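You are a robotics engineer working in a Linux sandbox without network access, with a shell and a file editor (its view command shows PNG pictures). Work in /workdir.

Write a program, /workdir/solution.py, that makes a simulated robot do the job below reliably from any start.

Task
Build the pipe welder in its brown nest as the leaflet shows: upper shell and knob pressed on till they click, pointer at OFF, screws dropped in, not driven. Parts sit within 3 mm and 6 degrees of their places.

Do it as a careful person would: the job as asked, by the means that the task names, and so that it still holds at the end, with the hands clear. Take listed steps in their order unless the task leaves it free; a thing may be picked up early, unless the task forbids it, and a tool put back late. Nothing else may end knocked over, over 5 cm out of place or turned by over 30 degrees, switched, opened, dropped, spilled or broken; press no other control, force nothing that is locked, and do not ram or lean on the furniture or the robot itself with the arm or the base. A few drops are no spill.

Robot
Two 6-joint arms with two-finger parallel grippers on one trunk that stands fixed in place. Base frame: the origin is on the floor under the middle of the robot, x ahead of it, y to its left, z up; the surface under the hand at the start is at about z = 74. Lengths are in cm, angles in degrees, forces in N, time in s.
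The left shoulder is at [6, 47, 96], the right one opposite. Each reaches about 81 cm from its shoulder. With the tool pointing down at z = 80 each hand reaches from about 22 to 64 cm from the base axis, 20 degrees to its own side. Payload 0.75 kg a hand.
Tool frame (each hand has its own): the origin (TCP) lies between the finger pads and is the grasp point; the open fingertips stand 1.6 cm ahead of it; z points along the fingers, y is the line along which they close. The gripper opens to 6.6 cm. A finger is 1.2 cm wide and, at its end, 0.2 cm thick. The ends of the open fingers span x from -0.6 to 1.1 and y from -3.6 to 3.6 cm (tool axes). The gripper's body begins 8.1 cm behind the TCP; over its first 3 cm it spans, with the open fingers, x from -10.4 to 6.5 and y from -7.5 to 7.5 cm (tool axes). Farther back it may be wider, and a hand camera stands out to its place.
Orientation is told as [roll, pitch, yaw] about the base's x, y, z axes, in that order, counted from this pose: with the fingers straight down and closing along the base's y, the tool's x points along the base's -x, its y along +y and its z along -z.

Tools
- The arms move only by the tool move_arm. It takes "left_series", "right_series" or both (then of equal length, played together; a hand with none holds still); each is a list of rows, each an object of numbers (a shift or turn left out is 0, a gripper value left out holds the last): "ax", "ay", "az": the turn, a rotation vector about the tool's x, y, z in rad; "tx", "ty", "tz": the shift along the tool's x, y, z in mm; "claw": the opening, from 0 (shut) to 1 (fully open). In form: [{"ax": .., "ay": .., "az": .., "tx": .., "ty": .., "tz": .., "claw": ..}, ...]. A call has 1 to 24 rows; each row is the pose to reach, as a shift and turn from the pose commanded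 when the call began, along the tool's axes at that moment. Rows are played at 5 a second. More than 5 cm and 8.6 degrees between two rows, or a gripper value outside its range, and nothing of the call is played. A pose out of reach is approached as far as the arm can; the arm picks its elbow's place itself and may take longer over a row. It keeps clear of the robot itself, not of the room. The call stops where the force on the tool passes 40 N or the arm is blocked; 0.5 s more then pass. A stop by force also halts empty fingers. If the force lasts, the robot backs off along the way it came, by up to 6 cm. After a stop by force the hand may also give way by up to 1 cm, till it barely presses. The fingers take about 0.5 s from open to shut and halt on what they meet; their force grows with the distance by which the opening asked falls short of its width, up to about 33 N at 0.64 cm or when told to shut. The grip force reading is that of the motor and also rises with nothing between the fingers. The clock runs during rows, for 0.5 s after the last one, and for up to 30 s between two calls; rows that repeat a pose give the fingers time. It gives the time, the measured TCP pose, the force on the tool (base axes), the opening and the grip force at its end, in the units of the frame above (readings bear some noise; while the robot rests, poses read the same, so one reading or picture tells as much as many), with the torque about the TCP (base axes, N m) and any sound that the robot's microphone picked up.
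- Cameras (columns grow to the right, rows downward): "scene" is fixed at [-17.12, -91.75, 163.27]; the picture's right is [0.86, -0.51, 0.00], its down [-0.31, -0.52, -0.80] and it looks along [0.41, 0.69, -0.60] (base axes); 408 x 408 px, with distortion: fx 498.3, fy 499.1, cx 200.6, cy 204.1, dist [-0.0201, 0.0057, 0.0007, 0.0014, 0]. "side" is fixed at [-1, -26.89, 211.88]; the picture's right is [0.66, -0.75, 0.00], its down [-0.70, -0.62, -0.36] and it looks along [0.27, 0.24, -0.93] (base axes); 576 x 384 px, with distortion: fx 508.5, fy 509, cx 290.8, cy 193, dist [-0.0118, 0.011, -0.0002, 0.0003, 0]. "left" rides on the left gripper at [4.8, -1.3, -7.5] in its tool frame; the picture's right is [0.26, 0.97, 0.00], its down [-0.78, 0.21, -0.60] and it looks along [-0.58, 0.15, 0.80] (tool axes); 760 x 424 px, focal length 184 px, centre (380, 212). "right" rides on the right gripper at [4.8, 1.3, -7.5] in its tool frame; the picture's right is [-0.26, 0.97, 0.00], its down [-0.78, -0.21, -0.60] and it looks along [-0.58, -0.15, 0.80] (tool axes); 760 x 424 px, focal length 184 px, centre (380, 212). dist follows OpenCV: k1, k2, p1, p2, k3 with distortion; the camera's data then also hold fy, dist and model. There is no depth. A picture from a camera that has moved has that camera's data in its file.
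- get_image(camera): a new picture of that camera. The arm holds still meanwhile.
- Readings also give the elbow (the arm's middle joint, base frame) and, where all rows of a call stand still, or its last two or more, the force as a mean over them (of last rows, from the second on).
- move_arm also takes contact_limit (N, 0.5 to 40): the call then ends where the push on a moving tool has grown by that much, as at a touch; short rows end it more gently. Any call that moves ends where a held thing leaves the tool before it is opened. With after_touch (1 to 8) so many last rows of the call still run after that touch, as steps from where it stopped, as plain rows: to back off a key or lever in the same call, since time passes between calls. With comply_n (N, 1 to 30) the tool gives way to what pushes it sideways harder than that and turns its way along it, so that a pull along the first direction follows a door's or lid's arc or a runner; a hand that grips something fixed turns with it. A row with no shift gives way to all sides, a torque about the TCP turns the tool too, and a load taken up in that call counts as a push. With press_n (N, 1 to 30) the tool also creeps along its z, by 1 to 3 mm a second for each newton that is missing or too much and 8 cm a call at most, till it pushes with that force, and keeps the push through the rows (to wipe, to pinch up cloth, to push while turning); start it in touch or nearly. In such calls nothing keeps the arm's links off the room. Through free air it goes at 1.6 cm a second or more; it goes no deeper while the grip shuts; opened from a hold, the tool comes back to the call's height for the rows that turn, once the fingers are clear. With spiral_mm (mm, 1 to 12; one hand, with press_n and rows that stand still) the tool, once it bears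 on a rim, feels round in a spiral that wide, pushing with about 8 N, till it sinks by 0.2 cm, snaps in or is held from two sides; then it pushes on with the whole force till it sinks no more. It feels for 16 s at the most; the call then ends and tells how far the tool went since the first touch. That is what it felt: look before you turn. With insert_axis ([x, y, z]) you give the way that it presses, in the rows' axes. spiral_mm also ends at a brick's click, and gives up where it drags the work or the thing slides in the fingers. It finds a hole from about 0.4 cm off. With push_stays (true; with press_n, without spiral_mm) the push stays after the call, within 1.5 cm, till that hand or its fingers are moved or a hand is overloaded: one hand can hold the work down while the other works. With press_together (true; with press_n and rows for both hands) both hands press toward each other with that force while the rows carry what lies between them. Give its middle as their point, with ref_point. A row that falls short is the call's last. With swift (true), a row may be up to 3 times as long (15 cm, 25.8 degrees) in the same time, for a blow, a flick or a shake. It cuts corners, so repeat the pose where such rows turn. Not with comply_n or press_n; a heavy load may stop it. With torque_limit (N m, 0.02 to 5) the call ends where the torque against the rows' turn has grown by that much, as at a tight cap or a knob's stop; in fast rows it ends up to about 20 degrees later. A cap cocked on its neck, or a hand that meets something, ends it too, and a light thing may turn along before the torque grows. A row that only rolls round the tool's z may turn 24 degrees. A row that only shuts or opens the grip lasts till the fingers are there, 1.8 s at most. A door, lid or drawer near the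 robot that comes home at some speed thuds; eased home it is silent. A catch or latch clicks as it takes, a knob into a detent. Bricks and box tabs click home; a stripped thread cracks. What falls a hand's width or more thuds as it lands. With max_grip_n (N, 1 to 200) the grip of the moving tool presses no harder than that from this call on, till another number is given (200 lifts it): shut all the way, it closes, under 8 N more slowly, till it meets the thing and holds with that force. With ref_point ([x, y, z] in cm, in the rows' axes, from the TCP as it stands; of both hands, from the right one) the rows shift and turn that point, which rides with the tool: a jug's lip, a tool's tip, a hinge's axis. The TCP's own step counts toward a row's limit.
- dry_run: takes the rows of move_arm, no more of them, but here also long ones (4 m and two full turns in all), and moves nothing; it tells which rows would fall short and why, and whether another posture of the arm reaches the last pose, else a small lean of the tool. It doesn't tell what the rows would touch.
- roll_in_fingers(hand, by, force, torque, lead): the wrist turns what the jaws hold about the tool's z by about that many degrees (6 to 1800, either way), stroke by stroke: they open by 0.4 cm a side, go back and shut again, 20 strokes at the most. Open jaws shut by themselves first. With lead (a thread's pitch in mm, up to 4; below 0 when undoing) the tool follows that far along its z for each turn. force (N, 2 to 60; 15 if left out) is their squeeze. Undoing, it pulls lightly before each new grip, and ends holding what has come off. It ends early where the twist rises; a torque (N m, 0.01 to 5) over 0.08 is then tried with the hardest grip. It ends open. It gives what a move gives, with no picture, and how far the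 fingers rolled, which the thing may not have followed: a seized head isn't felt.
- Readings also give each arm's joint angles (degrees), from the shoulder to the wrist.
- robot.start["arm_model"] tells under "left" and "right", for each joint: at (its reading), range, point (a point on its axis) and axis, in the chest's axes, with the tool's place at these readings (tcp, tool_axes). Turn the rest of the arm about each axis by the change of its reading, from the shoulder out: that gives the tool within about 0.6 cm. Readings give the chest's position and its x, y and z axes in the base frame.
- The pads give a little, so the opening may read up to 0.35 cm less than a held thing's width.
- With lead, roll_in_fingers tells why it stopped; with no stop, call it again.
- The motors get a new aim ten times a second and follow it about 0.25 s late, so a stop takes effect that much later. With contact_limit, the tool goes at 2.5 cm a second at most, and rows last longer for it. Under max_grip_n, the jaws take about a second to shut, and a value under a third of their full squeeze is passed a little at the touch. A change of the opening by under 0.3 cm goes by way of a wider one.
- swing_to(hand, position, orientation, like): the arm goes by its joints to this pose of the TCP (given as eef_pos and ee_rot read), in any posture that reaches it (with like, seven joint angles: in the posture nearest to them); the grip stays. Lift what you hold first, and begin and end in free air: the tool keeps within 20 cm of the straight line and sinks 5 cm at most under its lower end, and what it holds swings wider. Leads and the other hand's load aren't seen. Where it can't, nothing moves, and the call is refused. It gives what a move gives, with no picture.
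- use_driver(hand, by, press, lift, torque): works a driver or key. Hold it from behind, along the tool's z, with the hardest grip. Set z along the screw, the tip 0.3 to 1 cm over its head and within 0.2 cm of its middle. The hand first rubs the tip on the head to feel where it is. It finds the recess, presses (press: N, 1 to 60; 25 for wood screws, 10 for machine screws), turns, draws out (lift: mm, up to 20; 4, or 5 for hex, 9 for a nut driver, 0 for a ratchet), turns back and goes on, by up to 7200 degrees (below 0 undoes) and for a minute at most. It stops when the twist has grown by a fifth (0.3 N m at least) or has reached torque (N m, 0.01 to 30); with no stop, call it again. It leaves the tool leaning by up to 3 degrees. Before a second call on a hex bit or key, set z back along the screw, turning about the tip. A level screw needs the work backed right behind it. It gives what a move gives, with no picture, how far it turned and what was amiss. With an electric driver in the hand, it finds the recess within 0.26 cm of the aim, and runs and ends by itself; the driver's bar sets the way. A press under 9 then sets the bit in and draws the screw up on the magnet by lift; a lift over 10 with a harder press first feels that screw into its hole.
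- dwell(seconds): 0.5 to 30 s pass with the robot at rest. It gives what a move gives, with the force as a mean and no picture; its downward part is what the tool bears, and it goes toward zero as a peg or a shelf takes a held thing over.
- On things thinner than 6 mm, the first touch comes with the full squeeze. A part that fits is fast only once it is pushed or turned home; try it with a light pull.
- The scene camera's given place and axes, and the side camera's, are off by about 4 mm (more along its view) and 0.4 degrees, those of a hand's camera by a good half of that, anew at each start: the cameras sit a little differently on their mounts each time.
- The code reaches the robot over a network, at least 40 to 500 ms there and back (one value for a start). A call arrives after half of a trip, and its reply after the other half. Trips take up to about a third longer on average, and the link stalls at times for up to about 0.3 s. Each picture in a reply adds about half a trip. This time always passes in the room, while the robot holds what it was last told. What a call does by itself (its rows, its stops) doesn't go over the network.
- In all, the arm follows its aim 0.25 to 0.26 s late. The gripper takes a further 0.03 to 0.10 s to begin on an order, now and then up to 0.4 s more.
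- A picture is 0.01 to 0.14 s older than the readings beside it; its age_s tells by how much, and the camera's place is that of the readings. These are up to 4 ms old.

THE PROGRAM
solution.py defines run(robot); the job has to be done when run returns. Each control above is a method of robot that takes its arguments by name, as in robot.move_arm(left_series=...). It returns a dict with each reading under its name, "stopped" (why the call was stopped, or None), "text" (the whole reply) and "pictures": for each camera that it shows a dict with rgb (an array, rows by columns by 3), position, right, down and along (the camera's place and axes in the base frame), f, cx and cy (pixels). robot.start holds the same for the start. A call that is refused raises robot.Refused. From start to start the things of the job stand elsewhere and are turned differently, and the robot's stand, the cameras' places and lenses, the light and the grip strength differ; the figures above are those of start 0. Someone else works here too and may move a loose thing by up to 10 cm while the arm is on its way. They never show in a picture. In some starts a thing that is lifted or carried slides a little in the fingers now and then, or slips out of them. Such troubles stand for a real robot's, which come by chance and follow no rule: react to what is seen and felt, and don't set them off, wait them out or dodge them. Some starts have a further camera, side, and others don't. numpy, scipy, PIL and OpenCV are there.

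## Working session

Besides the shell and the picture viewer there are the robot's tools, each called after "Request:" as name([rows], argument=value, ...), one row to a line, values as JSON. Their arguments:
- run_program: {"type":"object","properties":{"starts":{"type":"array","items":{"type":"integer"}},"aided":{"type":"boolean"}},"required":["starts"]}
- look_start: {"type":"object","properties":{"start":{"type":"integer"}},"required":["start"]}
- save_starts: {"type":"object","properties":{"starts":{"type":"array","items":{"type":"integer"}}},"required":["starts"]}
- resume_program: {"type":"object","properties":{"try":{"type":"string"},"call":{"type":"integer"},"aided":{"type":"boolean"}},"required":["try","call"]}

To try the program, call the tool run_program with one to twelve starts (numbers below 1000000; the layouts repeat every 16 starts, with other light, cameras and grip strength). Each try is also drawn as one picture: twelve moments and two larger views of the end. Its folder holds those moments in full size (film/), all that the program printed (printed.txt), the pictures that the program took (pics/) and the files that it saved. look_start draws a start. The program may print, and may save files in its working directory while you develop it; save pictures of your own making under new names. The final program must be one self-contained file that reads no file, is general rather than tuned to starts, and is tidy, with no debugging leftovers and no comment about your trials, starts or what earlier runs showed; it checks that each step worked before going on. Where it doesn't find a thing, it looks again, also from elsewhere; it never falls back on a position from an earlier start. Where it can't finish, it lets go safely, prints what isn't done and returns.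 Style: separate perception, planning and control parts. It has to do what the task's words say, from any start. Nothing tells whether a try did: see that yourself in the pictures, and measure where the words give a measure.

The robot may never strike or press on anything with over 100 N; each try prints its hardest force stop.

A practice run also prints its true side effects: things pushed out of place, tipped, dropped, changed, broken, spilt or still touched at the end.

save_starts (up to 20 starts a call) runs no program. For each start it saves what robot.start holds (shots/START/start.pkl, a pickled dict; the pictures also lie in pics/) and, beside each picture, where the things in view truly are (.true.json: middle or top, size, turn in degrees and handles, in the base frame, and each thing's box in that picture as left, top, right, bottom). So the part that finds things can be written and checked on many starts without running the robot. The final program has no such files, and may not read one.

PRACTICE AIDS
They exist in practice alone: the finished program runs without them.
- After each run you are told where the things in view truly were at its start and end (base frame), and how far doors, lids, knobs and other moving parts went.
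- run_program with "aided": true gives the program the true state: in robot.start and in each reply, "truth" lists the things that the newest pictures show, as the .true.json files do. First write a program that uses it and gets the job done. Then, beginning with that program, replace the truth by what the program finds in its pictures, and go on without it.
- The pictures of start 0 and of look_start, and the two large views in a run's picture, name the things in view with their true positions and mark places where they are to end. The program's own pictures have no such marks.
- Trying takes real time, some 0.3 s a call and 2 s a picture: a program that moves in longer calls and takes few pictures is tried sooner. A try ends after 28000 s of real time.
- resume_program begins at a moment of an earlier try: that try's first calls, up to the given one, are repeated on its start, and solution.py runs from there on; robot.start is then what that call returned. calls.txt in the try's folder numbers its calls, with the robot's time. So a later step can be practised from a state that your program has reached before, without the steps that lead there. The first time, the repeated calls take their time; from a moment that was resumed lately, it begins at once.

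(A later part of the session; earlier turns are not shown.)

```bash
cd /workdir; wc -l src/*; cat src/j_work.py
```

```text
   227 src/a_geometry.py
   272 src/b_shapes.py
   269 src/c_vision.py
   130 src/d_scene.py
    47 src/da_station.py
   319 src/db_evidence.py
   245 src/dc_screw.py
   132 src/e_kinematics.py
    66 src/f_eye.py
   237 src/g_arm.py
   288 src/h_plan.py
   211 src/i_look.py
   631 src/j_work.py
    14 src/k_run.py
  3088 total
# ======================================================================================
# The job: handling the parts
# ======================================================================================

SCREW_SQUEEZE = 12.0
SCREW_GAP = 1.6
TOUCH = 4.5
HARDEST_PRESS = 13.0
ATTEMPTS = 10


class Load:
    """A part in a hand. held is its pose in the tool's frame, goal the pose that it is to take.

    pinch: the part's point between the fingertips. twist: the turn about its axis with which it is set down.
    """

    def __init__(self, name, move, held):
        self.name, self.kind, self.move, self.arm = name, KINDS[name], move, move.arm
        self.held, self.pinch, self.support = held, apply(inverse(held), TIP), 0.0
        self.goal, self.twist, self.views, self.tries, self.mishaps = move.goal, pose(), [], 0, 0
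        self.least_gap = max(self.arm.gap - 0.4, self.arm.gap / 2)

    def refine(self, view, scene):
        """Finds the part's pose in the tool's frame anew, as it may have slid or turned."""
        self.check_hold()
        if self.kind.stem and self.tries:
            self._refine_by_ends(view)
        elif not self.kind.stem:
            self._refine_by_edges(view, scene.backdrop([self.name], apply(view.tool, TIP)))

    def _refine_by_ends(self, view):
        self.views = self.views[-1:] + [view]
        if len(self.views) == 2:
            sight = StemSight(self.views, view.tool @ self.held, self.kind)
            note("rod", self.arm.gap, sight.head, sight.end, sight.end_noise, screw=sight)
            self.held = inverse(view.tool) @ sight.pose(0.06, 0.2, view.tool[:3, 1])

    def _refine_by_edges(self, view, others):
        """One picture hardly tells depth, so a pose leaves the last one only by turning, or by sliding one way."""
        def fit_from(pitch=0, x=0, z=0, doubts=(0.05, 3.0, 0.05)):
            start, expected = (view.tool @ shifted(pitched(held, pitch), (x, 0, z)) for held in (self.held, pinched))
            prior = belief([doubts[0], 0.03, doubts[2]], [1.2, doubts[1], 1.2], view.tool)
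            return Fit([view], self.kind.shape, start, carried(prior, start[:3, 3] - apply(view.tool, TIP)), others,
                       (6, 4, 3, 2), 3.0 if self.kind.big else 2.0, expected)

        hidden, view.hidden = view.hidden, view.bare
        pinched = shifted(self.held, TIP - apply(self.held, self.pinch))
        fit = first = fit_from() if self.support else fit_from(doubts=(0.07, 2.0, 0.15))
        if fit.support < max(0.92 * self.support, 0.3):
            fits = [fit_from(pitch=pitch, doubts=(doubt, 5, doubt)) for size, doubt in ((7, 0.07), (16, 0.15), (28, 0.2))
                    for pitch in (-size, size)]
            fits += [fit_from(x=x, doubts=(0.2, 2, 0.04)) for x in (-0.4, 0.4)]
            fits += [fit_from(z=z, doubts=(0.04, 2, 0.2)) for z in (-0.3, 0.3, 0.7)]
            other = max(fits, key=lambda found: found.support)
            fit = other if other.support > fit.support * (1.06 if self.kind.big else 1.17) + 0.02 else fit
        view.hidden = hidden
        note("held", self.name, "%.2f" % fit.support, fit.count, difference(self.held, inverse(view.tool) @ fit.place), "" if fit is first else "other %.2f" % first.support, fit=fit)
        self.held = inverse(view.tool) @ fit.place
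        if fit is not first or not self.support:
            self.pinch = apply(inverse(self.held), TIP)
        self.support = max(fit.support, 0.95 * self.support)

    def is_held(self):
        return self.arm.gap > self.least_gap

    def check_hold(self):
        if not self.is_held():
            raise Mishap("the %s slipped out" % self.name)

    def hanging(self):
        """How far the part reaches below the fingertips."""
        return apply(self.arm.tool, TIP)[2] - apply(self.place(), self.kind.skin)[:, 2].min()

    def place(self):
        return self.arm.tool @ self.held

    def miss(self):
        return apply(self.goal, self.kind.nose) - apply(self.place(), self.kind.nose)

    def height(self):
        return -self.miss()[2]

    def bearing(self):
        """The force with which the part bears on something, friction in the joints included."""
        return self.arm.force[2] + self.kind.weight

    def entered(self):
        return self.height() < self.kind.sure + 0.07

    def touched_at(self, height):
        """Corrects the part's depth before the camera by the height at which it met its seat's rim."""
        excess = height - self.kind.entry - 0.06 * bool(self.kind.slant)
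        sight = (apply(self.held, self.kind.nose) - self.arm.camera.mount[:3, 3]) * [1, 0, 1]
        if abs(excess) < 0.35 and not self.kind.big:
            self.held = shifted(self.held, -0.6 * excess * sight / (self.arm.tool[2, :3] @ sight))
            self.pinch = apply(inverse(self.held), TIP)

    def sides(self):
        """The level directions along and across the fingers' closing; the second one flips from try to try."""
        across = unit(self.tool_at(0)[:3, 1] * [1, 1, 0])
        return across, np.cross(UP, across) * (-1) ** self.tries

    def hand(self):
        """The tool's pose in the frame of the goal."""
        return inverse(self.held)

    def tool_at(self, height):
        """The tool's pose that holds the part at a height over its goal."""
        return shifted(self.goal, height * UP) @ self.hand()

    def landing(self):
        """The pose in which the part comes down. A part without a chamfer comes with one edge first."""
        along = self.sides()[1]
        tipping = np.r_[0.1 * along + 0.05 * UP, np.radians(self.kind.slant) * np.cross(along, UP)]
        return nudged(self.goal, tipping) if self.kind.slant else self.goal

    def lower(self, height, force, stride=0.4):
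        """Goes down to a height over the goal, or till the part bears on something with a force."""
        for step in range(12):
            way = self.height() - height
            if way < 0.04 or self.bearing() > force:
                break
            self.arm.sink(min(way + 0.05, stride), 0.14)


class HeldScrew(Load):
    """A screw, held by its head. The head stays put between the fingers, but the shank may swing.

    misses: where its tip has come down in vain, counted from the hole, and how widely that rules the hole out.
    """

    CATCH = 0.11
    OFFSETS = np.array(list(itertools.product(np.arange(-0.24, 0.25, 0.03), np.arange(-0.6, 0.61, 0.03))))

    def __init__(self, name, move, held):
        super().__init__(name, move, held)
        self.misses, self.touches = [], 0

    def is_held(self):
        return self.arm.grip > 1.5 and self.arm.gap > 0.04

    def refine(self, view, scene):
        self.check_hold()
        sight = ScrewSight([view], view.tool @ self.held)
        self.held = inverse(view.tool) @ sight.pose(0.005, 0.3, view.tool[:3, 1])
        note("rod", self.arm.gap, sight.end, sight.clarity, lean_of(self.place()), screw=sight)

    def hand(self):
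        """The hand stays turned as planned, even if the screw hangs askew."""
        planned = self.move.grasp.hand
        return shifted(planned, -apply(planned @ self.held, self.kind.nose))

    def head(self):
        return apply(self.place(), RodSight.HEAD)

    def ray(self, tool):
        """The way in which the camera sees the tip with the tool in a pose, scaled to fall by one."""
        ray = tool[:3, :3] @ (self.held[:3, 3] - self.arm.camera.mount[:3, 3])
        return ray / -ray[2]

    def draw_out(self):
        """Lifts the screw out of its hole in the rack without canting it. Where it jams, it is gripped harder."""
        arm, clear = self.arm, self.head() + 1.3 * UP
        arm.rise(0.4)
        for force in (7.0, 12.0, 18.0, 24.0):
            arm.lead(apply(self.held, RodSight.HEAD), clear, 0.35, force)
            self.check_hold()
            if self.head()[2] > clear[2] - 0.3:
                return
            note("jammed", self.head() - clear, arm.force)
            arm.set_gap(0)
        raise Mishap("the %s doesn't come out" % self.name)

    def landing(self):
        """Aims where the tip most likely finds the hole, after the misses so far.

        The flatter the camera sees it, the less sure its place is along the line of sight.
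        """
        def chance(tips, holes, width=self.CATCH):
            return 0.8 * np.exp(-np.sum((tips - holes) ** 2, -1) / (2 * width ** 2))

        axes = np.array([self.sides()[0], np.cross(UP, self.sides()[0])])
        doubts = [0.09, 0.16 * np.clip(length(self.ray(self.tool_at(0))[:2]), 1, 2)]
        odds = (1 + np.sum((self.OFFSETS / doubts) ** 2, 1)) ** -2
        for miss, width in self.misses:
            odds = odds * (1 - chance(axes @ miss, self.OFFSETS, width))
        return shifted(self.goal, self.OFFSETS[(chance(self.OFFSETS[:, None], self.OFFSETS) @ odds).argmax()] @ axes)

    def entered(self):
        return self.height() < self.kind.entry - 0.4

    def come_down(self):
        """Lowers the tip into the hole, or onto the shell beside it. Returns where it arrived."""
        landing, tip = shifted(self.landing(), self.kind.entry * UP), self.held[:3, 3]
        self.arm.home_in(shifted(landing, 0.5 * UP) @ self.hand(), tip, 0.15, 0.2, 3)
        touch = self.arm.lead(tip, landing[:3, 3] - 0.55 * UP, 0.17, TOUCH, 0.62)
        return np.r_[touch[:2], self.place()[2, 3]]

    def missed(self, touch, width=CATCH):
        """Notes a miss, and corrects how deep the screw sits by the height at which it met the shell."""
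        self.misses.append((touch - self.goal[:3, 3], width))
        excess = self.height() - self.kind.entry + 0.07
        if not -0.35 < excess < 0.8:
            return touch
        self.touches = 1 if excess > 0.3 else self.touches + 1
        depth = max(excess, -0.2) / (self.touches + 0.7)
        shift = depth * self.ray(self.arm.tool)
        self.held = self.held @ pose(-depth * UP)
        self.misses = [(miss + shift, width) for miss, width in self.misses]
        return touch + shift

    def stand_over(self, tip, slack):
        """Brings the head over a point at which the tip is caught, if it is farther from there than some slack."""
        offset = (tip - self.head()) * [1, 1, 0]
        if length(offset) > slack:
            offset = offset * min(1.0, 0.8 / length(offset))
            self.arm.sweep(offset / 2, offset + 0.04 * unit(offset), offset)
        self.held = inverse(self.arm.tool) @ pointing(self.head(), tip)

    def is_in_hole(self, view, hole):
        """Whether a view shows the shank ending at a hole, and not going down past the shell."""
        head = apply(view.tool @ self.held, RodSight.HEAD)
        sight = ScrewSight([view], pointing(head, hole), RodSight.HEAD[2] - length(head - hole))
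        note("hole", sight.end, sight.clarity, self.arm.gap, state(self), screw=sight)
        return sight.clarity > 0.3 and abs(sight.end[0]) < 0.25 and -0.32 < sight.end[1] < 0.2


class Worker:
    """Picks the parts up and sets them in."""

    def __init__(self, lookout):
        self.lookout, self.scene, self.arms = lookout, lookout.scene, lookout.arms
        self.load, self.upset, self.squeeze = None, False, 15.0
        self.failed, self.tamped = [], False

    def approach(self, name, move):
        """Brings the open fingers round a part. Returns the pose that the tool should have."""
        arm, grasp, scene, kind, lookout = move.arm, move.grasp, self.scene, KINDS[name], self.lookout
        lookout.use(arm)
        scene.places[name] = move.start
        tool, judge = grasp.twisted(move.start, move.twist) @ grasp.hand, Judge(scene.relief([name]))
        gap = SCREW_GAP if kind.screw and scene.at_home(name) else judge.opening(tool, grasp.gap(move.twist))
        rise = apply(move.start, kind.skin)[:, 2].max() - apply(tool, finger_points(gap))[:, 2].min()
        arm.travel(shifted(tool, (rise + 0.8) * UP), max(gap, 2.5), CRUISE)
        view = lookout.look(arm)
        doubt = 0.06 if scene.at_home(name) else 0.09 if view.placed else 0.2
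        tipping = 0.7 if min(lean_of(move.start), abs(lean_of(move.start) - 88.5)) < 3 else 3.0
        fit = lookout.measure(name, [view], move.start, [doubt, doubt, 0.04 * tipping], [tipping, tipping, 2.5])
        if not (kind.screw or scene.at_home(name)) and fit.support < 0.35 and lookout.shows(name, view, fit.place) < 0.1:
            raise Mishap("the %s isn't where it was" % name)
        scene.places[name] = fit.place
        tool = arm.tool @ inverse(view.tool) @ grasp.twisted(fit.place, move.twist) @ grasp.hand
        if kind.screw:
            arm.home_in(shifted(tool, 0.45 * UP), across=0.15, along=0.2, tries=3, gap=gap)
            arm.lead(TIP, apply(tool, TIP) + 0.04 * UP, 0.17, TOUCH + 1)
            arm.relax()
            if apply(arm.tool, TIP)[2] > apply(tool, TIP)[2] + 0.14:
                arm.lead(TIP, apply(tool, TIP) + 0.04 * UP, 0.17, TOUCH + 1)
            miss = apply(tool, TIP) - apply(arm.tool, TIP)
        else:
            miss = arm.home_in(tool, across=0.12, gap=gap, clear=np.clip(rise - 0.5, 0, 1))
        note("near", name, gap, miss, arm.force[2])
        if length(miss[:2]) > 0.35 or miss[2] < -0.4:
            raise Mishap("the fingers don't get round the %s" % name)
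        for step in range(3 if np.ptp(apply(fit.place, kind.skin)[:, 2]) < 0.7 else 0):
            if arm.force[2] < TOUCH:
                arm.sink(0.12)
        return tool

    def pick(self, name, move):
        """Takes a part up."""
        arm, grasp, kind = move.arm, move.grasp, KINDS[name]
        tool = self.approach(name, move)
        asked = np.clip(0.48 - 0.64 * SCREW_SQUEEZE / self.squeeze, 0.08, 0.2) if kind.screw and not grasp.spare else 0.0
        arm.close(asked, grasp.width > 0.6)
        held = inverse(arm.tool) @ tool @ inverse(grasp.hand)
        held = shifted(inverse(grasp.hand), (apply(held, apply(grasp.hand, TIP)) - TIP) * [1, 0, 1])
        note("grip", name, arm.gap, arm.grip, arm.force[2])
        if not max(grasp.width - 0.45, 0.62 * grasp.width if kind.screw else 0.05) < arm.gap < grasp.width + 0.3:
            raise Mishap("the fingers missed the %s" % name)
        self.squeeze = max(self.squeeze, arm.grip)
        load = (HeldScrew if kind.screw else Load)(name, move, held)
        load.twist = inverse(self.target(load)) @ move.goal
        if kind.screw:
            load.draw_out()
            if arm.gap < 0.34:
                arm.set_gap(0)
            note("out", apply(arm.tool, TIP) - apply(tool, TIP), arm.force, arm.gap, arm.grip)
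        arm.rise(2.0 if kind.screw else 3.5)
        self.load = load
        if not kind.screw:
            load.refine(self.lookout.look(arm, load), self.scene)
< truncated lines 310-323 >
..., arm.gap, 0.0) > -0.5

    def carry(self, load, height):
        """Brings a load over its goal, or over one that looks alike if it has turned in the fingers."""
        arm = load.arm
        for attempt in range(3):
            if not self.is_reachable(load):
                _, goal = Judge(self.scene.relief([load.name])).best(
                    arm, load.hand(), [load.goal @ twist for twist in load.kind.alike()], arm.gap, height, 0.35, 0.4)
                if goal is None:
                    break
                load.twist, load.goal = load.twist @ inverse(load.goal) @ goal, goal
            arm.travel(load.tool_at(height), None, CRUISE + load.hanging())
            self.sight(load)
            if self.is_reachable(load):
                return
        raise Mishap("the %s has turned in the fingers" % load.name)

    def sight(self, load):
        """Measures the load and its goal in one picture."""
        view = self.lookout.look(load.arm, load)
        if load.move.to_seat and self.scene.seated:
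            self.lookout.find_shell(view)
        if not load.kind.screw:
            load.refine(view, self.scene)
        load.goal = load.arm.tool @ inverse(view.tool) @ self.target(load)

    def set_down(self, load):
        """Stands a load on the bench."""
        load.arm.glide(load.tool_at(0.5), step=0.6)
        load.lower(-0.15, 5.0)
        self.scene.places[load.name] = self.target(load) @ inverse(load.goal) @ shifted(load.place(), -load.height() * UP)
        self.let_go(load)

    def let_go(self, load):
        """Opens the fingers as far as there is room, and lifts them clear."""
        arm, width, judge = load.arm, load.move.grasp.width, Judge(self.scene.relief([load.name]))
        tool = self.target(load) @ inverse(load.goal) @ arm.tool
        top = apply(load.place(), load.kind.skin)[:, 2].max()
        arm.relax()
        self.load, gap = None, judge.widest(tool, width)
        arm.set_gap(gap)
        note("open", gap, arm.gap, arm.grip, arm.force[2])
        if arm.grip > 1.5:
            gap = min(max(arm.gap, gap) + 0.4, FULL_GAP)
            arm.set_gap(gap)
        wider = judge.widest(shifted(tool, 0.5 * UP), width)
        if wider > gap + 0.3:
            arm.rise(0.6)
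            arm.set_gap(wider)
        arm.rise(max(top - apply(arm.tool, finger_points(arm.gap))[:, 2].min() + 1.0, 1.0))

    def land(self, load):
        """Lowers a load onto its seat's rim, or past it."""
        kind = load.kind
        hover = kind.entry + (0.3 if kind.big else 0.25)
        load.arm.home_in(shifted(load.landing(), hover * UP) @ load.hand(), apply(load.held, kind.nose), 0.08, 0.15, 3)
        load.lower(kind.sure, TOUCH, 0.19)

    def feel_round(self, load):
        """Slides a load that lightly bears on a rim to and fro, and follows it down where it gives."""
        arm, (across, along) = load.arm, load.sides()
        if load.bearing() > 6:
            arm.push(UP * min(0.035 * (load.bearing() - 4), 0.3))
        if not load.kind.slant:
            toward = unit(load.miss() * [1, 1, 0])
            arm.sweep(*[toward * reach for reach in (0.2, 0.35, 0.35, 0, 0)])
            load.lower(load.kind.sure, TOUCH - 1, 0.15)
        if not load.entered():
            miss = load.miss() * [1, 1, 0]
            middle, end = miss @ across, miss @ along - 0.24
            arm.sweep(*[across * (middle + side) + along * reach for side, reach in zip(
                [0.3, 0.3, -0.3, -0.3] * 3, np.linspace(end + 0.42, end, 12))], miss - 0.1 * along, miss - 0.1 * UP)
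            load.lower(load.kind.sure, TOUCH, 0.15)

    def try_entry(self, load):
        """Lands a load on its seat and feels for the way in. Tells whether it went in."""
        self.land(load)
        trace = [state(load)]
        rim = load.height()
        for attempt in range(2):
            before = load.height()
            if not load.entered():
                self.feel_round(load)
                trace += [state(load)]
            if load.height() > before - 0.1:
                break
        note("TRY", load.name, "IN" if load.entered() else "no", *trace)
        if load.entered():
            return True
        load.touched_at(rim)
        return False

    def push_home(self, load):
        """Takes a load that has entered down to where it can be let go. Tells whether it got there."""
        arm, kind = load.arm, load.kind
        if self.has_clicked(load):
            return True
        if not kind.stem:
            load.refine(self.lookout.look(arm, load), self.scene)
        note("in", state(load), lean_of(load.place()))
        if load.height() > kind.entry - 0.12 or lean_of(load.place()) > kind.slant + 4:
            return False
        load.lower(kind.drop, 7.0)
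        for wiggle in range(3):
            hangs = load.height() > kind.drop + 0.15 or kind.big and kind.buttons and load.bearing() > 6
            if hangs and not self.has_clicked(load):
                miss = load.miss() * [1, 1, 0]
                arm.sweep(*[miss + [x, y, 0] for x, y in circle(0, 0, 0.2, 6)], miss)
                load.lower(kind.drop, 7.0)
                note("wiggle", state(load))
        if kind.buttons and not kind.big and load.height() < 0.35 and not self.has_clicked(load):
            load.lower(-0.3, 9.0)
        note("down", state(load))
        if self.has_clicked(load):
            return True
        if load.tries and kind.stands and kind.entry < 0.8 and not kind.buttons:
            return load.height() < kind.entry - 0.27 and length(load.miss()[:2]) < 0.2
        return load.height() < kind.drop + 0.25 and length(load.miss()[:2]) < 0.33

    def insert(self, load):
        """Brings a load into its seat, as deep as it can be let go."""
        arm, kind = load.arm, load.kind
        self.carry(load, kind.entry + 1.2)
        while not (self.try_entry(load) and self.push_home(load)):
            load.tries += 1
            if load.tries % (6 if kind.stands else 16) == 0:
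                raise Mishap("the %s doesn't go in" % load.name)
            arm.rise(max(kind.entry + 0.7 - load.height(), 0.3))
            if kind.stem:
                load.views = [self.lookout.look(arm, load)]
                arm.rise(1.0)
            self.sight(load)
            if not self.is_reachable(load):
                self.carry(load, kind.entry + 1.2)

    def aim_screw(self, load):
        """Measures a screw against the plain top of the shell, then brings it over its hole and measures that."""
        arm, plain = load.arm, apply(self.scene.shell(), PLAIN_TOP)
        tool = load.tool_at(CRUISE - load.goal[2, 3])
        shown = shifted(tool, plain - (CRUISE - plain[2]) * load.ray(tool) - apply(tool, load.held[:3, 3]))
        cruise = apply(tool, TIP)[2]
        arm.travel(shown if Judge(None).reach(arm, shown, 0) is not None else tool, None, cruise)
        load.refine(self.lookout.look(arm, load), self.scene)
        arm.travel(load.tool_at(load.kind.entry + 1.2), None, cruise)
        self.sight(load)

    def try_hole(self, load):
        """Lets a screw down at its hole, and checks by a look that it goes in. Tells whether it did."""
        kind, touch = load.kind, load.come_down()
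        note("TRY", load.name, "IN" if load.entered() else "no", 10 * (touch - load.goal[:3, 3])[:2], state(load))
        if not load.entered():
            load.stand_over(load.missed(touch), 0.2)
            load.lower(kind.entry - 0.55, TOUCH, 0.2)
            note("stood", state(load), lean_of(load.place()))
        if not load.entered():
            return False
        if not load.is_in_hole(self.lookout.look(load.arm, load), apply(self.scene.seat(load.name), kind.entry * UP)):
            load.missed(touch, 0.2)
            return False
        load.stand_over(load.goal[:3, 3], 0.15)
        load.lower(kind.drop, 7.0)
        note("down", state(load))
        return load.height() < kind.entry - 0.75

    def drop_in(self, load):
        """Brings a screw into its hole, as deep as it can be let go."""
        self.aim_screw(load)
        while not self.try_hole(load):
            load.tries += 1
            if load.tries % 16 == 0:
                raise Mishap("the %s doesn't go in" % load.name)
            load.arm.rise(max(load.kind.entry + 0.7 - load.height(), 0.3))
            self.aim_screw(load)

    def is_seated(self, name, arm):
        """Checks with a look whether a part that was let go sits in its seat."""
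        arm.set_gap(max(arm.gap, min(arm.gap + 1.5, 4.0)))
        views, place = [self.lookout.look(arm)], self.scene.places[name]
        if KINDS[name].screw:
            score = Litter(self.scene, views, name).in_hole(place)
            note("seated", score)
            return score > 0.47
        found = self.lookout.standing(name, views, place)
        if found is None or not found.plausible:
            return False
        self.scene.places[name] = found.place
        return self.scene.in_seat(name)

    def catches(self):
        """How many catches hold, going by the sounds."""
        return self.lookout.sounds.count("snap") - self.lookout.sounds.count("pop")

    def has_clicked(self, load):
        """Whether a load's catch has taken."""
        return bool(load.kind.buttons) and self.catches() > sum(bool(KINDS[name].buttons) for name in self.scene.seated)

    def press(self, point, force, way):
        """Presses on a point with shut fingertips, till something clicks, a force is reached or a way is made."""
        choice = Judge(self.scene.relief()).pressing(self.arms, point + 0.3 * UP)
        if choice is None:
            return
        arm, tool = choice
        self.lookout.use(arm)
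        arm.travel(shifted(tool, 1.5 * UP), 0, CRUISE)
        view, before = self.lookout.look(arm), self.catches()
        tool = arm.tool @ inverse(view.tool) @ tool
        arm.home_in(shifted(tool, 0.2 * UP), across=0.15, along=0.2, tries=2)
        for step in range(12):
            arm.sink(0.2)
            note("press", apply(arm.tool, TIP) - point, arm.force, arm.sounds)
            if arm.force[2] > force or self.catches() != before or tool[2, 3] - arm.tool[2, 3] > way + 0.3:
                break
        arm.rise(2.5)

    def tamp(self, name):
        """Presses lightly on a part that has stuck on the way into its seat."""
        crown = KINDS[name].crown
        point = apply(self.scene.places[name], crown)
        note("TAMP", name)
        self.press(point, 7.0, point[2] - apply(self.scene.seat(name), crown)[2] + 0.3)
        self.tamped = True

    def latch(self):
        """Presses the seated parts that have a catch until each has clicked. Tells whether they all hold."""
        names = [name for name in self.scene.seated if KINDS[name].buttons]
        for name in names[::-1]:
            for button in KINDS[name].buttons:
                if self.catches() < len(names):
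                    self.press(apply(self.scene.seat(name), button), HARDEST_PRESS, 1.0)
        return self.catches() >= len(names)

    def recover(self, keep=True):
        """Gets the hand clear after a mishap. What it still holds is stood on the bench, unless it would fall over."""
        load, arm = self.load, self.lookout.active
        if load is None and 0.05 < arm.gap < 6:
            arm.set_gap(arm.gap + 0.5)
        if load is not None:
            self.scene.places[load.name] = load.place()
            load.mishaps += 1
        arm.rise(max(1.0, CRUISE - 1 - apply(arm.tool, TIP)[2]))
        if load is not None and not load.is_held():
            self.load = None
        elif load is not None and (load.kind.stands or load.mishaps > 2 or not keep):
            load.move = Planner(self.scene, [arm], load.name).put_back(load.move, load.held)
            load.goal, load.twist = load.move.goal, pose()
            arm.travel(load.tool_at(2.0), None, CRUISE + 2)
            self.set_down(load)
        self.upset = False

    def take(self, name):
        """Plans a part's next move, and picks it up."""
        move = Planner(self.scene, self.arms, name, self.failed).next_move()
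        if move is None:
            raise Mishap("no hand can take the %s as it lies" % name)
        note("PLAN", name, move.arm.side, move.grasp.width, move.grasp.lean, move.twist, move.to_seat, move.cost)
        self.failed.append(move.grasp)
        self.tamped = False
        self.pick(name, move)

    def deliver(self, load):
        """Ends a load's move. Tells whether it then sits in its seat."""
        if not load.move.to_seat:
            self.carry(load, 1.5)
            self.set_down(load)
            self.failed.pop()
            return False
        (self.drop_in if load.kind.screw else self.insert)(load)
        self.scene.places[load.name] = self.target(load)
        self.let_go(load)
        return self.is_seated(load.name, load.arm)

    def advance(self, name, jammed):
        """Does what a part that is in sight needs next. Tells whether it then sits in its seat."""
        scene = self.scene
        if self.load is None:
            if scene.in_seat(name) and not jammed:
                return True
            if KINDS[name].crown and scene.over_seat(name) and not self.tamped:
                self.tamp(name)
                return False
            self.take(name)
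        return self.deliver(self.load)

    def install(self, name):
        """Does one part's step of the leaflet. Tells whether that worked."""
        scene, jammed, self.failed = self.scene, False, []
        for attempt in range(ATTEMPTS):
            note("ATTEMPT", name, attempt, snapshot=(self, name))
            try:
                if self.upset:
                    self.recover()
                if name not in scene.seated:
                    if self.load is None and not self.lookout.locate(name, attempt > 0):
                        return False
                    seated, jammed = self.advance(name, jammed), False
                    if not seated:
                        continue
                    scene.seat_part(name)
                if self.latch():
                    return True
                if KINDS[name].buttons:
                    scene.seated.remove(name)
                    jammed = True
            except Mishap as mishap:
                note("MISHAP", str(mishap))
                self.upset = True
        return False

    def withdraw(self):
        """Lets go of what is held and takes both hands away."""
        for attempt in range(4):
            try:
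                if self.upset or self.load:
                    self.recover(keep=False)
                for arm in self.arms:
                    self.lookout.park(arm)
                return
            except Mishap:
                self.upset = True


def pitched(held, degrees):
    """A held part's pose after it has turned about the line between the fingertips."""
    return pose(TIP) @ turn("y", degrees) @ pose(-TIP) @ held
```

```bash
cd /workdir; cat src/g_arm.py src/k_run.py
```

```text
FULL_GAP = 6.6
TIP = np.array([TIP_X, 0.0, TIP_Z])


class Mishap(Exception):
    """A step can't go on as planned."""


class Arm:
    """Moves a hand to true poses, allowing for the sag and the friction of its joints.

    droop: how far a load draws the hand down. trim: how far past a goal it has to aim at the place where it is.
    """

    def __init__(self, robot, side, sounds):
        self.robot, self.side, self.sounds = robot, side, sounds
        self.chain = Chain(robot.start["arm_model"][side], robot.start["chest position"])
        self.calibration = Calibration(self.chain)
        self._take(robot.start)
        self.camera = HandCamera(robot.start["pictures"][side], self.read_pose, self.calibration)
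        self.heading = np.zeros(6)
        self.droop, self.trim = 0.0, np.zeros(3)
        self.aim, self.aim_lost = self._command(self.joints, self.heading), True

    def _take(self, reply):
        angles = Rotation.from_euler("xyz", reply[self.side + "_ee_rot"], degrees=True)
        self.read_pose = pose(reply[self.side + "_eef_pos"], angles.as_matrix()) @ DOWN
        self.joints = self.chain.solve(self.read_pose)
        self.gap = reply[self.side + "_finger_gap"]
        self.force, self.grip = np.array(reply[self.side + "_contact_force"]), reply[self.side + "_grip_force"]
        self.reply = reply
        self.sounds += re.findall("snap|pop", str(reply.get("heard", "")))

    @property
    def tool(self):
        return self.calibration.tool(self.joints)

    def _slack(self, joints):
        """How far each joint sags from its command, and how far friction holds it to either side of that."""
        tool, points, _ = self.chain.frames(joints)
        outward = about_z(np.radians(joints[0]))[:, 0]
        elbow, wrist, hand = (np.array([points[2], points[3], tool[:3, 3]]) - points[0]) @ outward / 50
        sag = np.array([0, 0.38 * elbow + 0.66 * wrist + 0.33 * hand, 1.0 * (wrist - elbow) + 0.2 * (hand - elbow),
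                        0, 0.6 * (hand - wrist) - 0.12, 0])
        return sag, np.array([0.17, 0.3, 0.25, 0.15, 0.28, 0.2]) + 0.45 * np.abs(sag)

    def _command(self, joints, heading):
        """The pose to command so that joints moving with a heading (-1 to 1 each) come to these angles."""
        sag, friction = self._slack(joints)
        return shifted(self.chain.forward(joints - sag + heading * friction), self.droop * UP)

    def _send(self, aims, gap=None, **options):
        """Plays commanded poses."""
        steps, last = [], self.aim
        for aim in aims:
            count = int(max(length(aim[:3, 3] - last[:3, 3]) / 4.8, angle_between(last, aim) / 8.3)) + 1
            steps += [blend(last, aim, (k + 1) / count) for k in range(count)]
            last = aim
        for first in range(0, len(steps), 24):
            rows = []
            for aim in steps[first:first + 24]:
                step = inverse(self.aim) @ aim
                rows.append(dict(zip(("tx", "ty", "tz", "ax", "ay", "az"),
                                     np.r_[10 * step[:3, 3], spin_vector(step)].tolist())))
                if gap is not None:
                    rows[-1]["claw"] = float(np.clip(gap / FULL_GAP, 0, 1))
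            try:
                self._take(self.robot.move_arm(**{self.side + "_series": rows}, **options))
            except self.robot.Refused as refusal:
                raise Mishap(str(refusal)) from None
            self.aim = aim
            self.aim_lost |= "out of reach" in self.reply["text"]
            if self.reply["stopped"]:
                self.heading, self.droop, self.trim = np.zeros(6), 0.0, np.zeros(3)
                self.aim, self.aim_lost = self.read_pose, True
                raise Mishap(self.reply["stopped"])
        if "out of reach" in self.reply["text"]:
            reached = self._command(self.joints, np.zeros(6))
            if length(reached[:3, 3] - self.aim[:3, 3]) > 1.2:
                self.aim = reached

    def _follow(self, path, gap=None, **options):
        """Leads the joints through a list of angles."""
        aims, last = [], self.joints
        for joints in path:
            self.heading = np.clip(self.heading + (joints - last) / 0.15, -1, 1)
            aims.append(self._command(joints, self.heading))
            last = joints
        self._send(aims, gap, **options)

    def _line(self, start, end, step):
        """The joints along a straight line of the tool; it slows down toward its end."""
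        count = int(max(length(end[:3, 3] - start[:3, 3]) / step, angle_between(start, end) / 6)) + 1
        shares = np.r_[np.arange(1, count), count - 0.35, count] / count
        return [self.calibration.joints(blend(start, end, share)) for share in shares]

    def glide(self, *tools, step=2.0, gap=None, **options):
        """Moves in straight lines through tool poses, by about step cm in a row."""
        path, last = [], self.tool
        for tool in tools:
            path += self._line(last, tool, step)
            last = tool
        self._follow(path, gap, **options)

    def _swing(self, start, end):
        """The joints along the way that turns them all evenly."""
        samples = [self.chain.forward(start + (end - start) * share) for share in np.linspace(0, 1, 9)]
        count = int(sum(max(length(b[:3, 3] - a[:3, 3]) / 4.0, angle_between(a, b) / 7.5)
                        for a, b in zip(samples, samples[1:]))) + 1
        return [start + (end - start) * share for share in np.r_[0.4, np.arange(1, count), count - 0.35, count] / count]

    def travel(self, tool, gap=None, cruise=0.0):
        """Moves through free air to a tool pose, crossing over with the fingertips no lower than a height."""
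        if self.aim_lost:
            self.find_aim()
        self.droop, self.trim = 0.0, np.zeros(3)
        start = self.tool
        rise, over = (shifted(end, max(0.0, cruise - apply(end, TIP)[2]) * UP) for end in (start, tool))
        path = self._line(start, rise, 2.5)[:-2] + [self.calibration.joints(rise)]
        path += self._swing(path[-1], self.calibration.joints(over))
        if over[2, 3] > tool[2, 3] + 0.01:
            path += self._line(over, tool, 2.5)
        self._follow(path, gap)
        droop = tool[2, 3] - self.tool[2, 3]
        if self.aim_lost:
            self.find_aim()
        elif droop > 0.2:
            self.droop = min(droop, 1.0)

    def find_aim(self):
        """Gives the arm a known command again. The hand has to be in free air."""
        aim = self._command(self.joints, np.zeros(6))
        angles = Rotation.from_matrix((aim @ DOWN)[:3, :3]).as_euler("xyz", degrees=True)
        try:
            self._take(self.robot.swing_to(hand=self.side, position=aim[:3, 3].tolist(), orientation=angles.tolist(),
                                           like=self.reply[self.side + "_joint angles"]))
            self.aim, self.aim_lost = aim, False
        except self.robot.Refused:
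            pass

    def push(self, *shifts, gap=None, **options):
        """Shifts the command as it stands by each of some vectors in turn, one in a row."""
        self._send([shifted(self.aim, shift) for shift in shifts], gap, **options)

    def _swept(self, shift, point):
        """The command that shifts a point of the tool: sideways by the wrist alone, up or down by the arm."""
        wrist = apply(self.aim, [0, 0, -self.chain.hand])
        lever = apply(self.aim, point) - wrist
        return pose(wrist + shift * UP, spin(np.cross(UP, shift) / lever[2])) @ pose(-wrist) @ self.aim

    def sweep(self, *shifts):
        """Takes the fingertips to each of some offsets in turn."""
        self._send([self._swept(shift, TIP) for shift in shifts])

    def lead(self, point, goal, stride, force, loose=0.0):
        """Takes a point of the tool straight up or down to a goal in short steps, steering it back onto that line.

        It stops where a force resists it, and isn't steered over the last stretch, as long as loose.
        Returns where the point last was without that force.
        """
        free, waits = apply(self.tool, point), 0
        sign = np.sign(goal[2] - free[2])
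        for step in range(16):
            miss = goal - apply(self.tool, point)
            if -sign * self.force[2] > force or sign * miss[2] < 0.06:
                break
            free, steered = goal - miss, sign * miss[2] - loose
            aside = miss * [1, 1, 0] * (steered > 0)
            if length(aside) > (0.09 if steered < 0.25 else 0.22) and waits < 4:
                waits += 1
            else:
                aside = aside + sign * (stride * UP - 0.04 * self.axes_at(self.tool)[0] * (steered > 0))
            self._send([self._swept(aside, point)])
        return free

    def rise(self, height, gap=None):
        """Lifts the hand straight up, gently at first."""
        start = self.tool
        lifts = [lift for lift in (0.15, 0.35, 0.6, 1.0, 1.6, 2.4, 3.5, 5.0, 7.0) if lift < height] + [height]
        self._follow([self.calibration.joints(shifted(start, lift * UP)) for lift in lifts], gap)

    def sink(self, depth, step=0.12):
        """Lowers the command of a hand that last moved down."""
        count = int(abs(depth) / step) + 1
        self.push(*[-UP * depth * (k + 1) / count for k in range(count)])

    def relax(self):
        """Stops pressing on what the hand touches, and creeping on, without lifting it."""
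        eased = self._command(self.joints, np.zeros(6))
        share = min(1.0, (0.6 + 0.055 * max(self.force[2], 0)) / max(eased[2, 3] - self.aim[2, 3], 0.1))
        self.heading = self.heading * (1 - share)
        self._send([blend(self.aim, eased, share)])

    def axes_at(self, tool):
        """Outward from the shoulder, sideways and up, as rows."""
        return about_z(np.radians(self.chain.bearing(tool[:3, 3]))).T

    def home_in(self, tool, point=TIP, across=0.08, along=0.12, tries=4, gap=None, clear=0.0):
        """Brings a point of the tool to its place in a pose, always arriving from the same side.

        clear lengthens the straight way down. Returns what is left of the way.
        """
        outward, sideways, _ = self.axes_at(tool)
        side = sideways * (-1 if self.side == "right" else 1)
        for attempt in range(tries):
            goal = shifted(tool, self.trim)
            run_up = shifted(goal, (0.9 + clear) * UP - 0.35 * outward + 0.35 * side)
            path = self._line(self.tool, run_up, 1.5)[:-1]
            path[-1] = self.calibration.joints(run_up)
            path += [self.calibration.joints(shifted(goal, lift * UP + short * (side - outward)))
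                     for lift, short in ((0.8 + clear, 0.1), (0.65 + clear, 0), (0.35 + clear / 3, 0), (0.12, 0), (0, 0))]
            self._follow(path, gap)
            miss = apply(tool, point) - apply(self.tool, point)
            if self.force[2] > 5.5:
                self.trim = self.trim + max(miss[2], 0.15) * UP
            elif length(miss[:2]) < across and abs(miss[2]) < along:
                break
            else:
                self.trim = self.trim + np.clip(miss, -1, 1) / (1 + 0.55 * attempt)
        return miss

    def set_gap(self, gap, **options):
        self._send([self.aim], gap, **options)

    def close(self, gap, gently):
        """Grips. A gentle start lets the part settle between the fingers."""
        for options in [{"max_grip_n": 7}, {"max_grip_n": 200}] if gently else [{}]:
            self.set_gap(gap, **options)

    def look(self):
        """A view from the hand's camera."""
        reply = self.robot.get_image(camera=self.side)
        self.sounds += re.findall("snap|pop", str(reply.get("heard", "")))
        picture = reply["pictures"][self.side]
        return picture, self.camera.view(picture, self.gap)


def run(robot):
    lookout = Lookout(robot)
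    try:
        lookout.prepare()
    except Mishap as mishap:
        print("Nothing is built:", mishap)
        return
    worker, steps = Worker(lookout), list(KINDS)
    while steps and worker.install(steps[0]):
        steps.pop(0)
    worker.withdraw()
    print("Not done: " + ", ".join(steps) if steps else "The pipe welder is built.")
```

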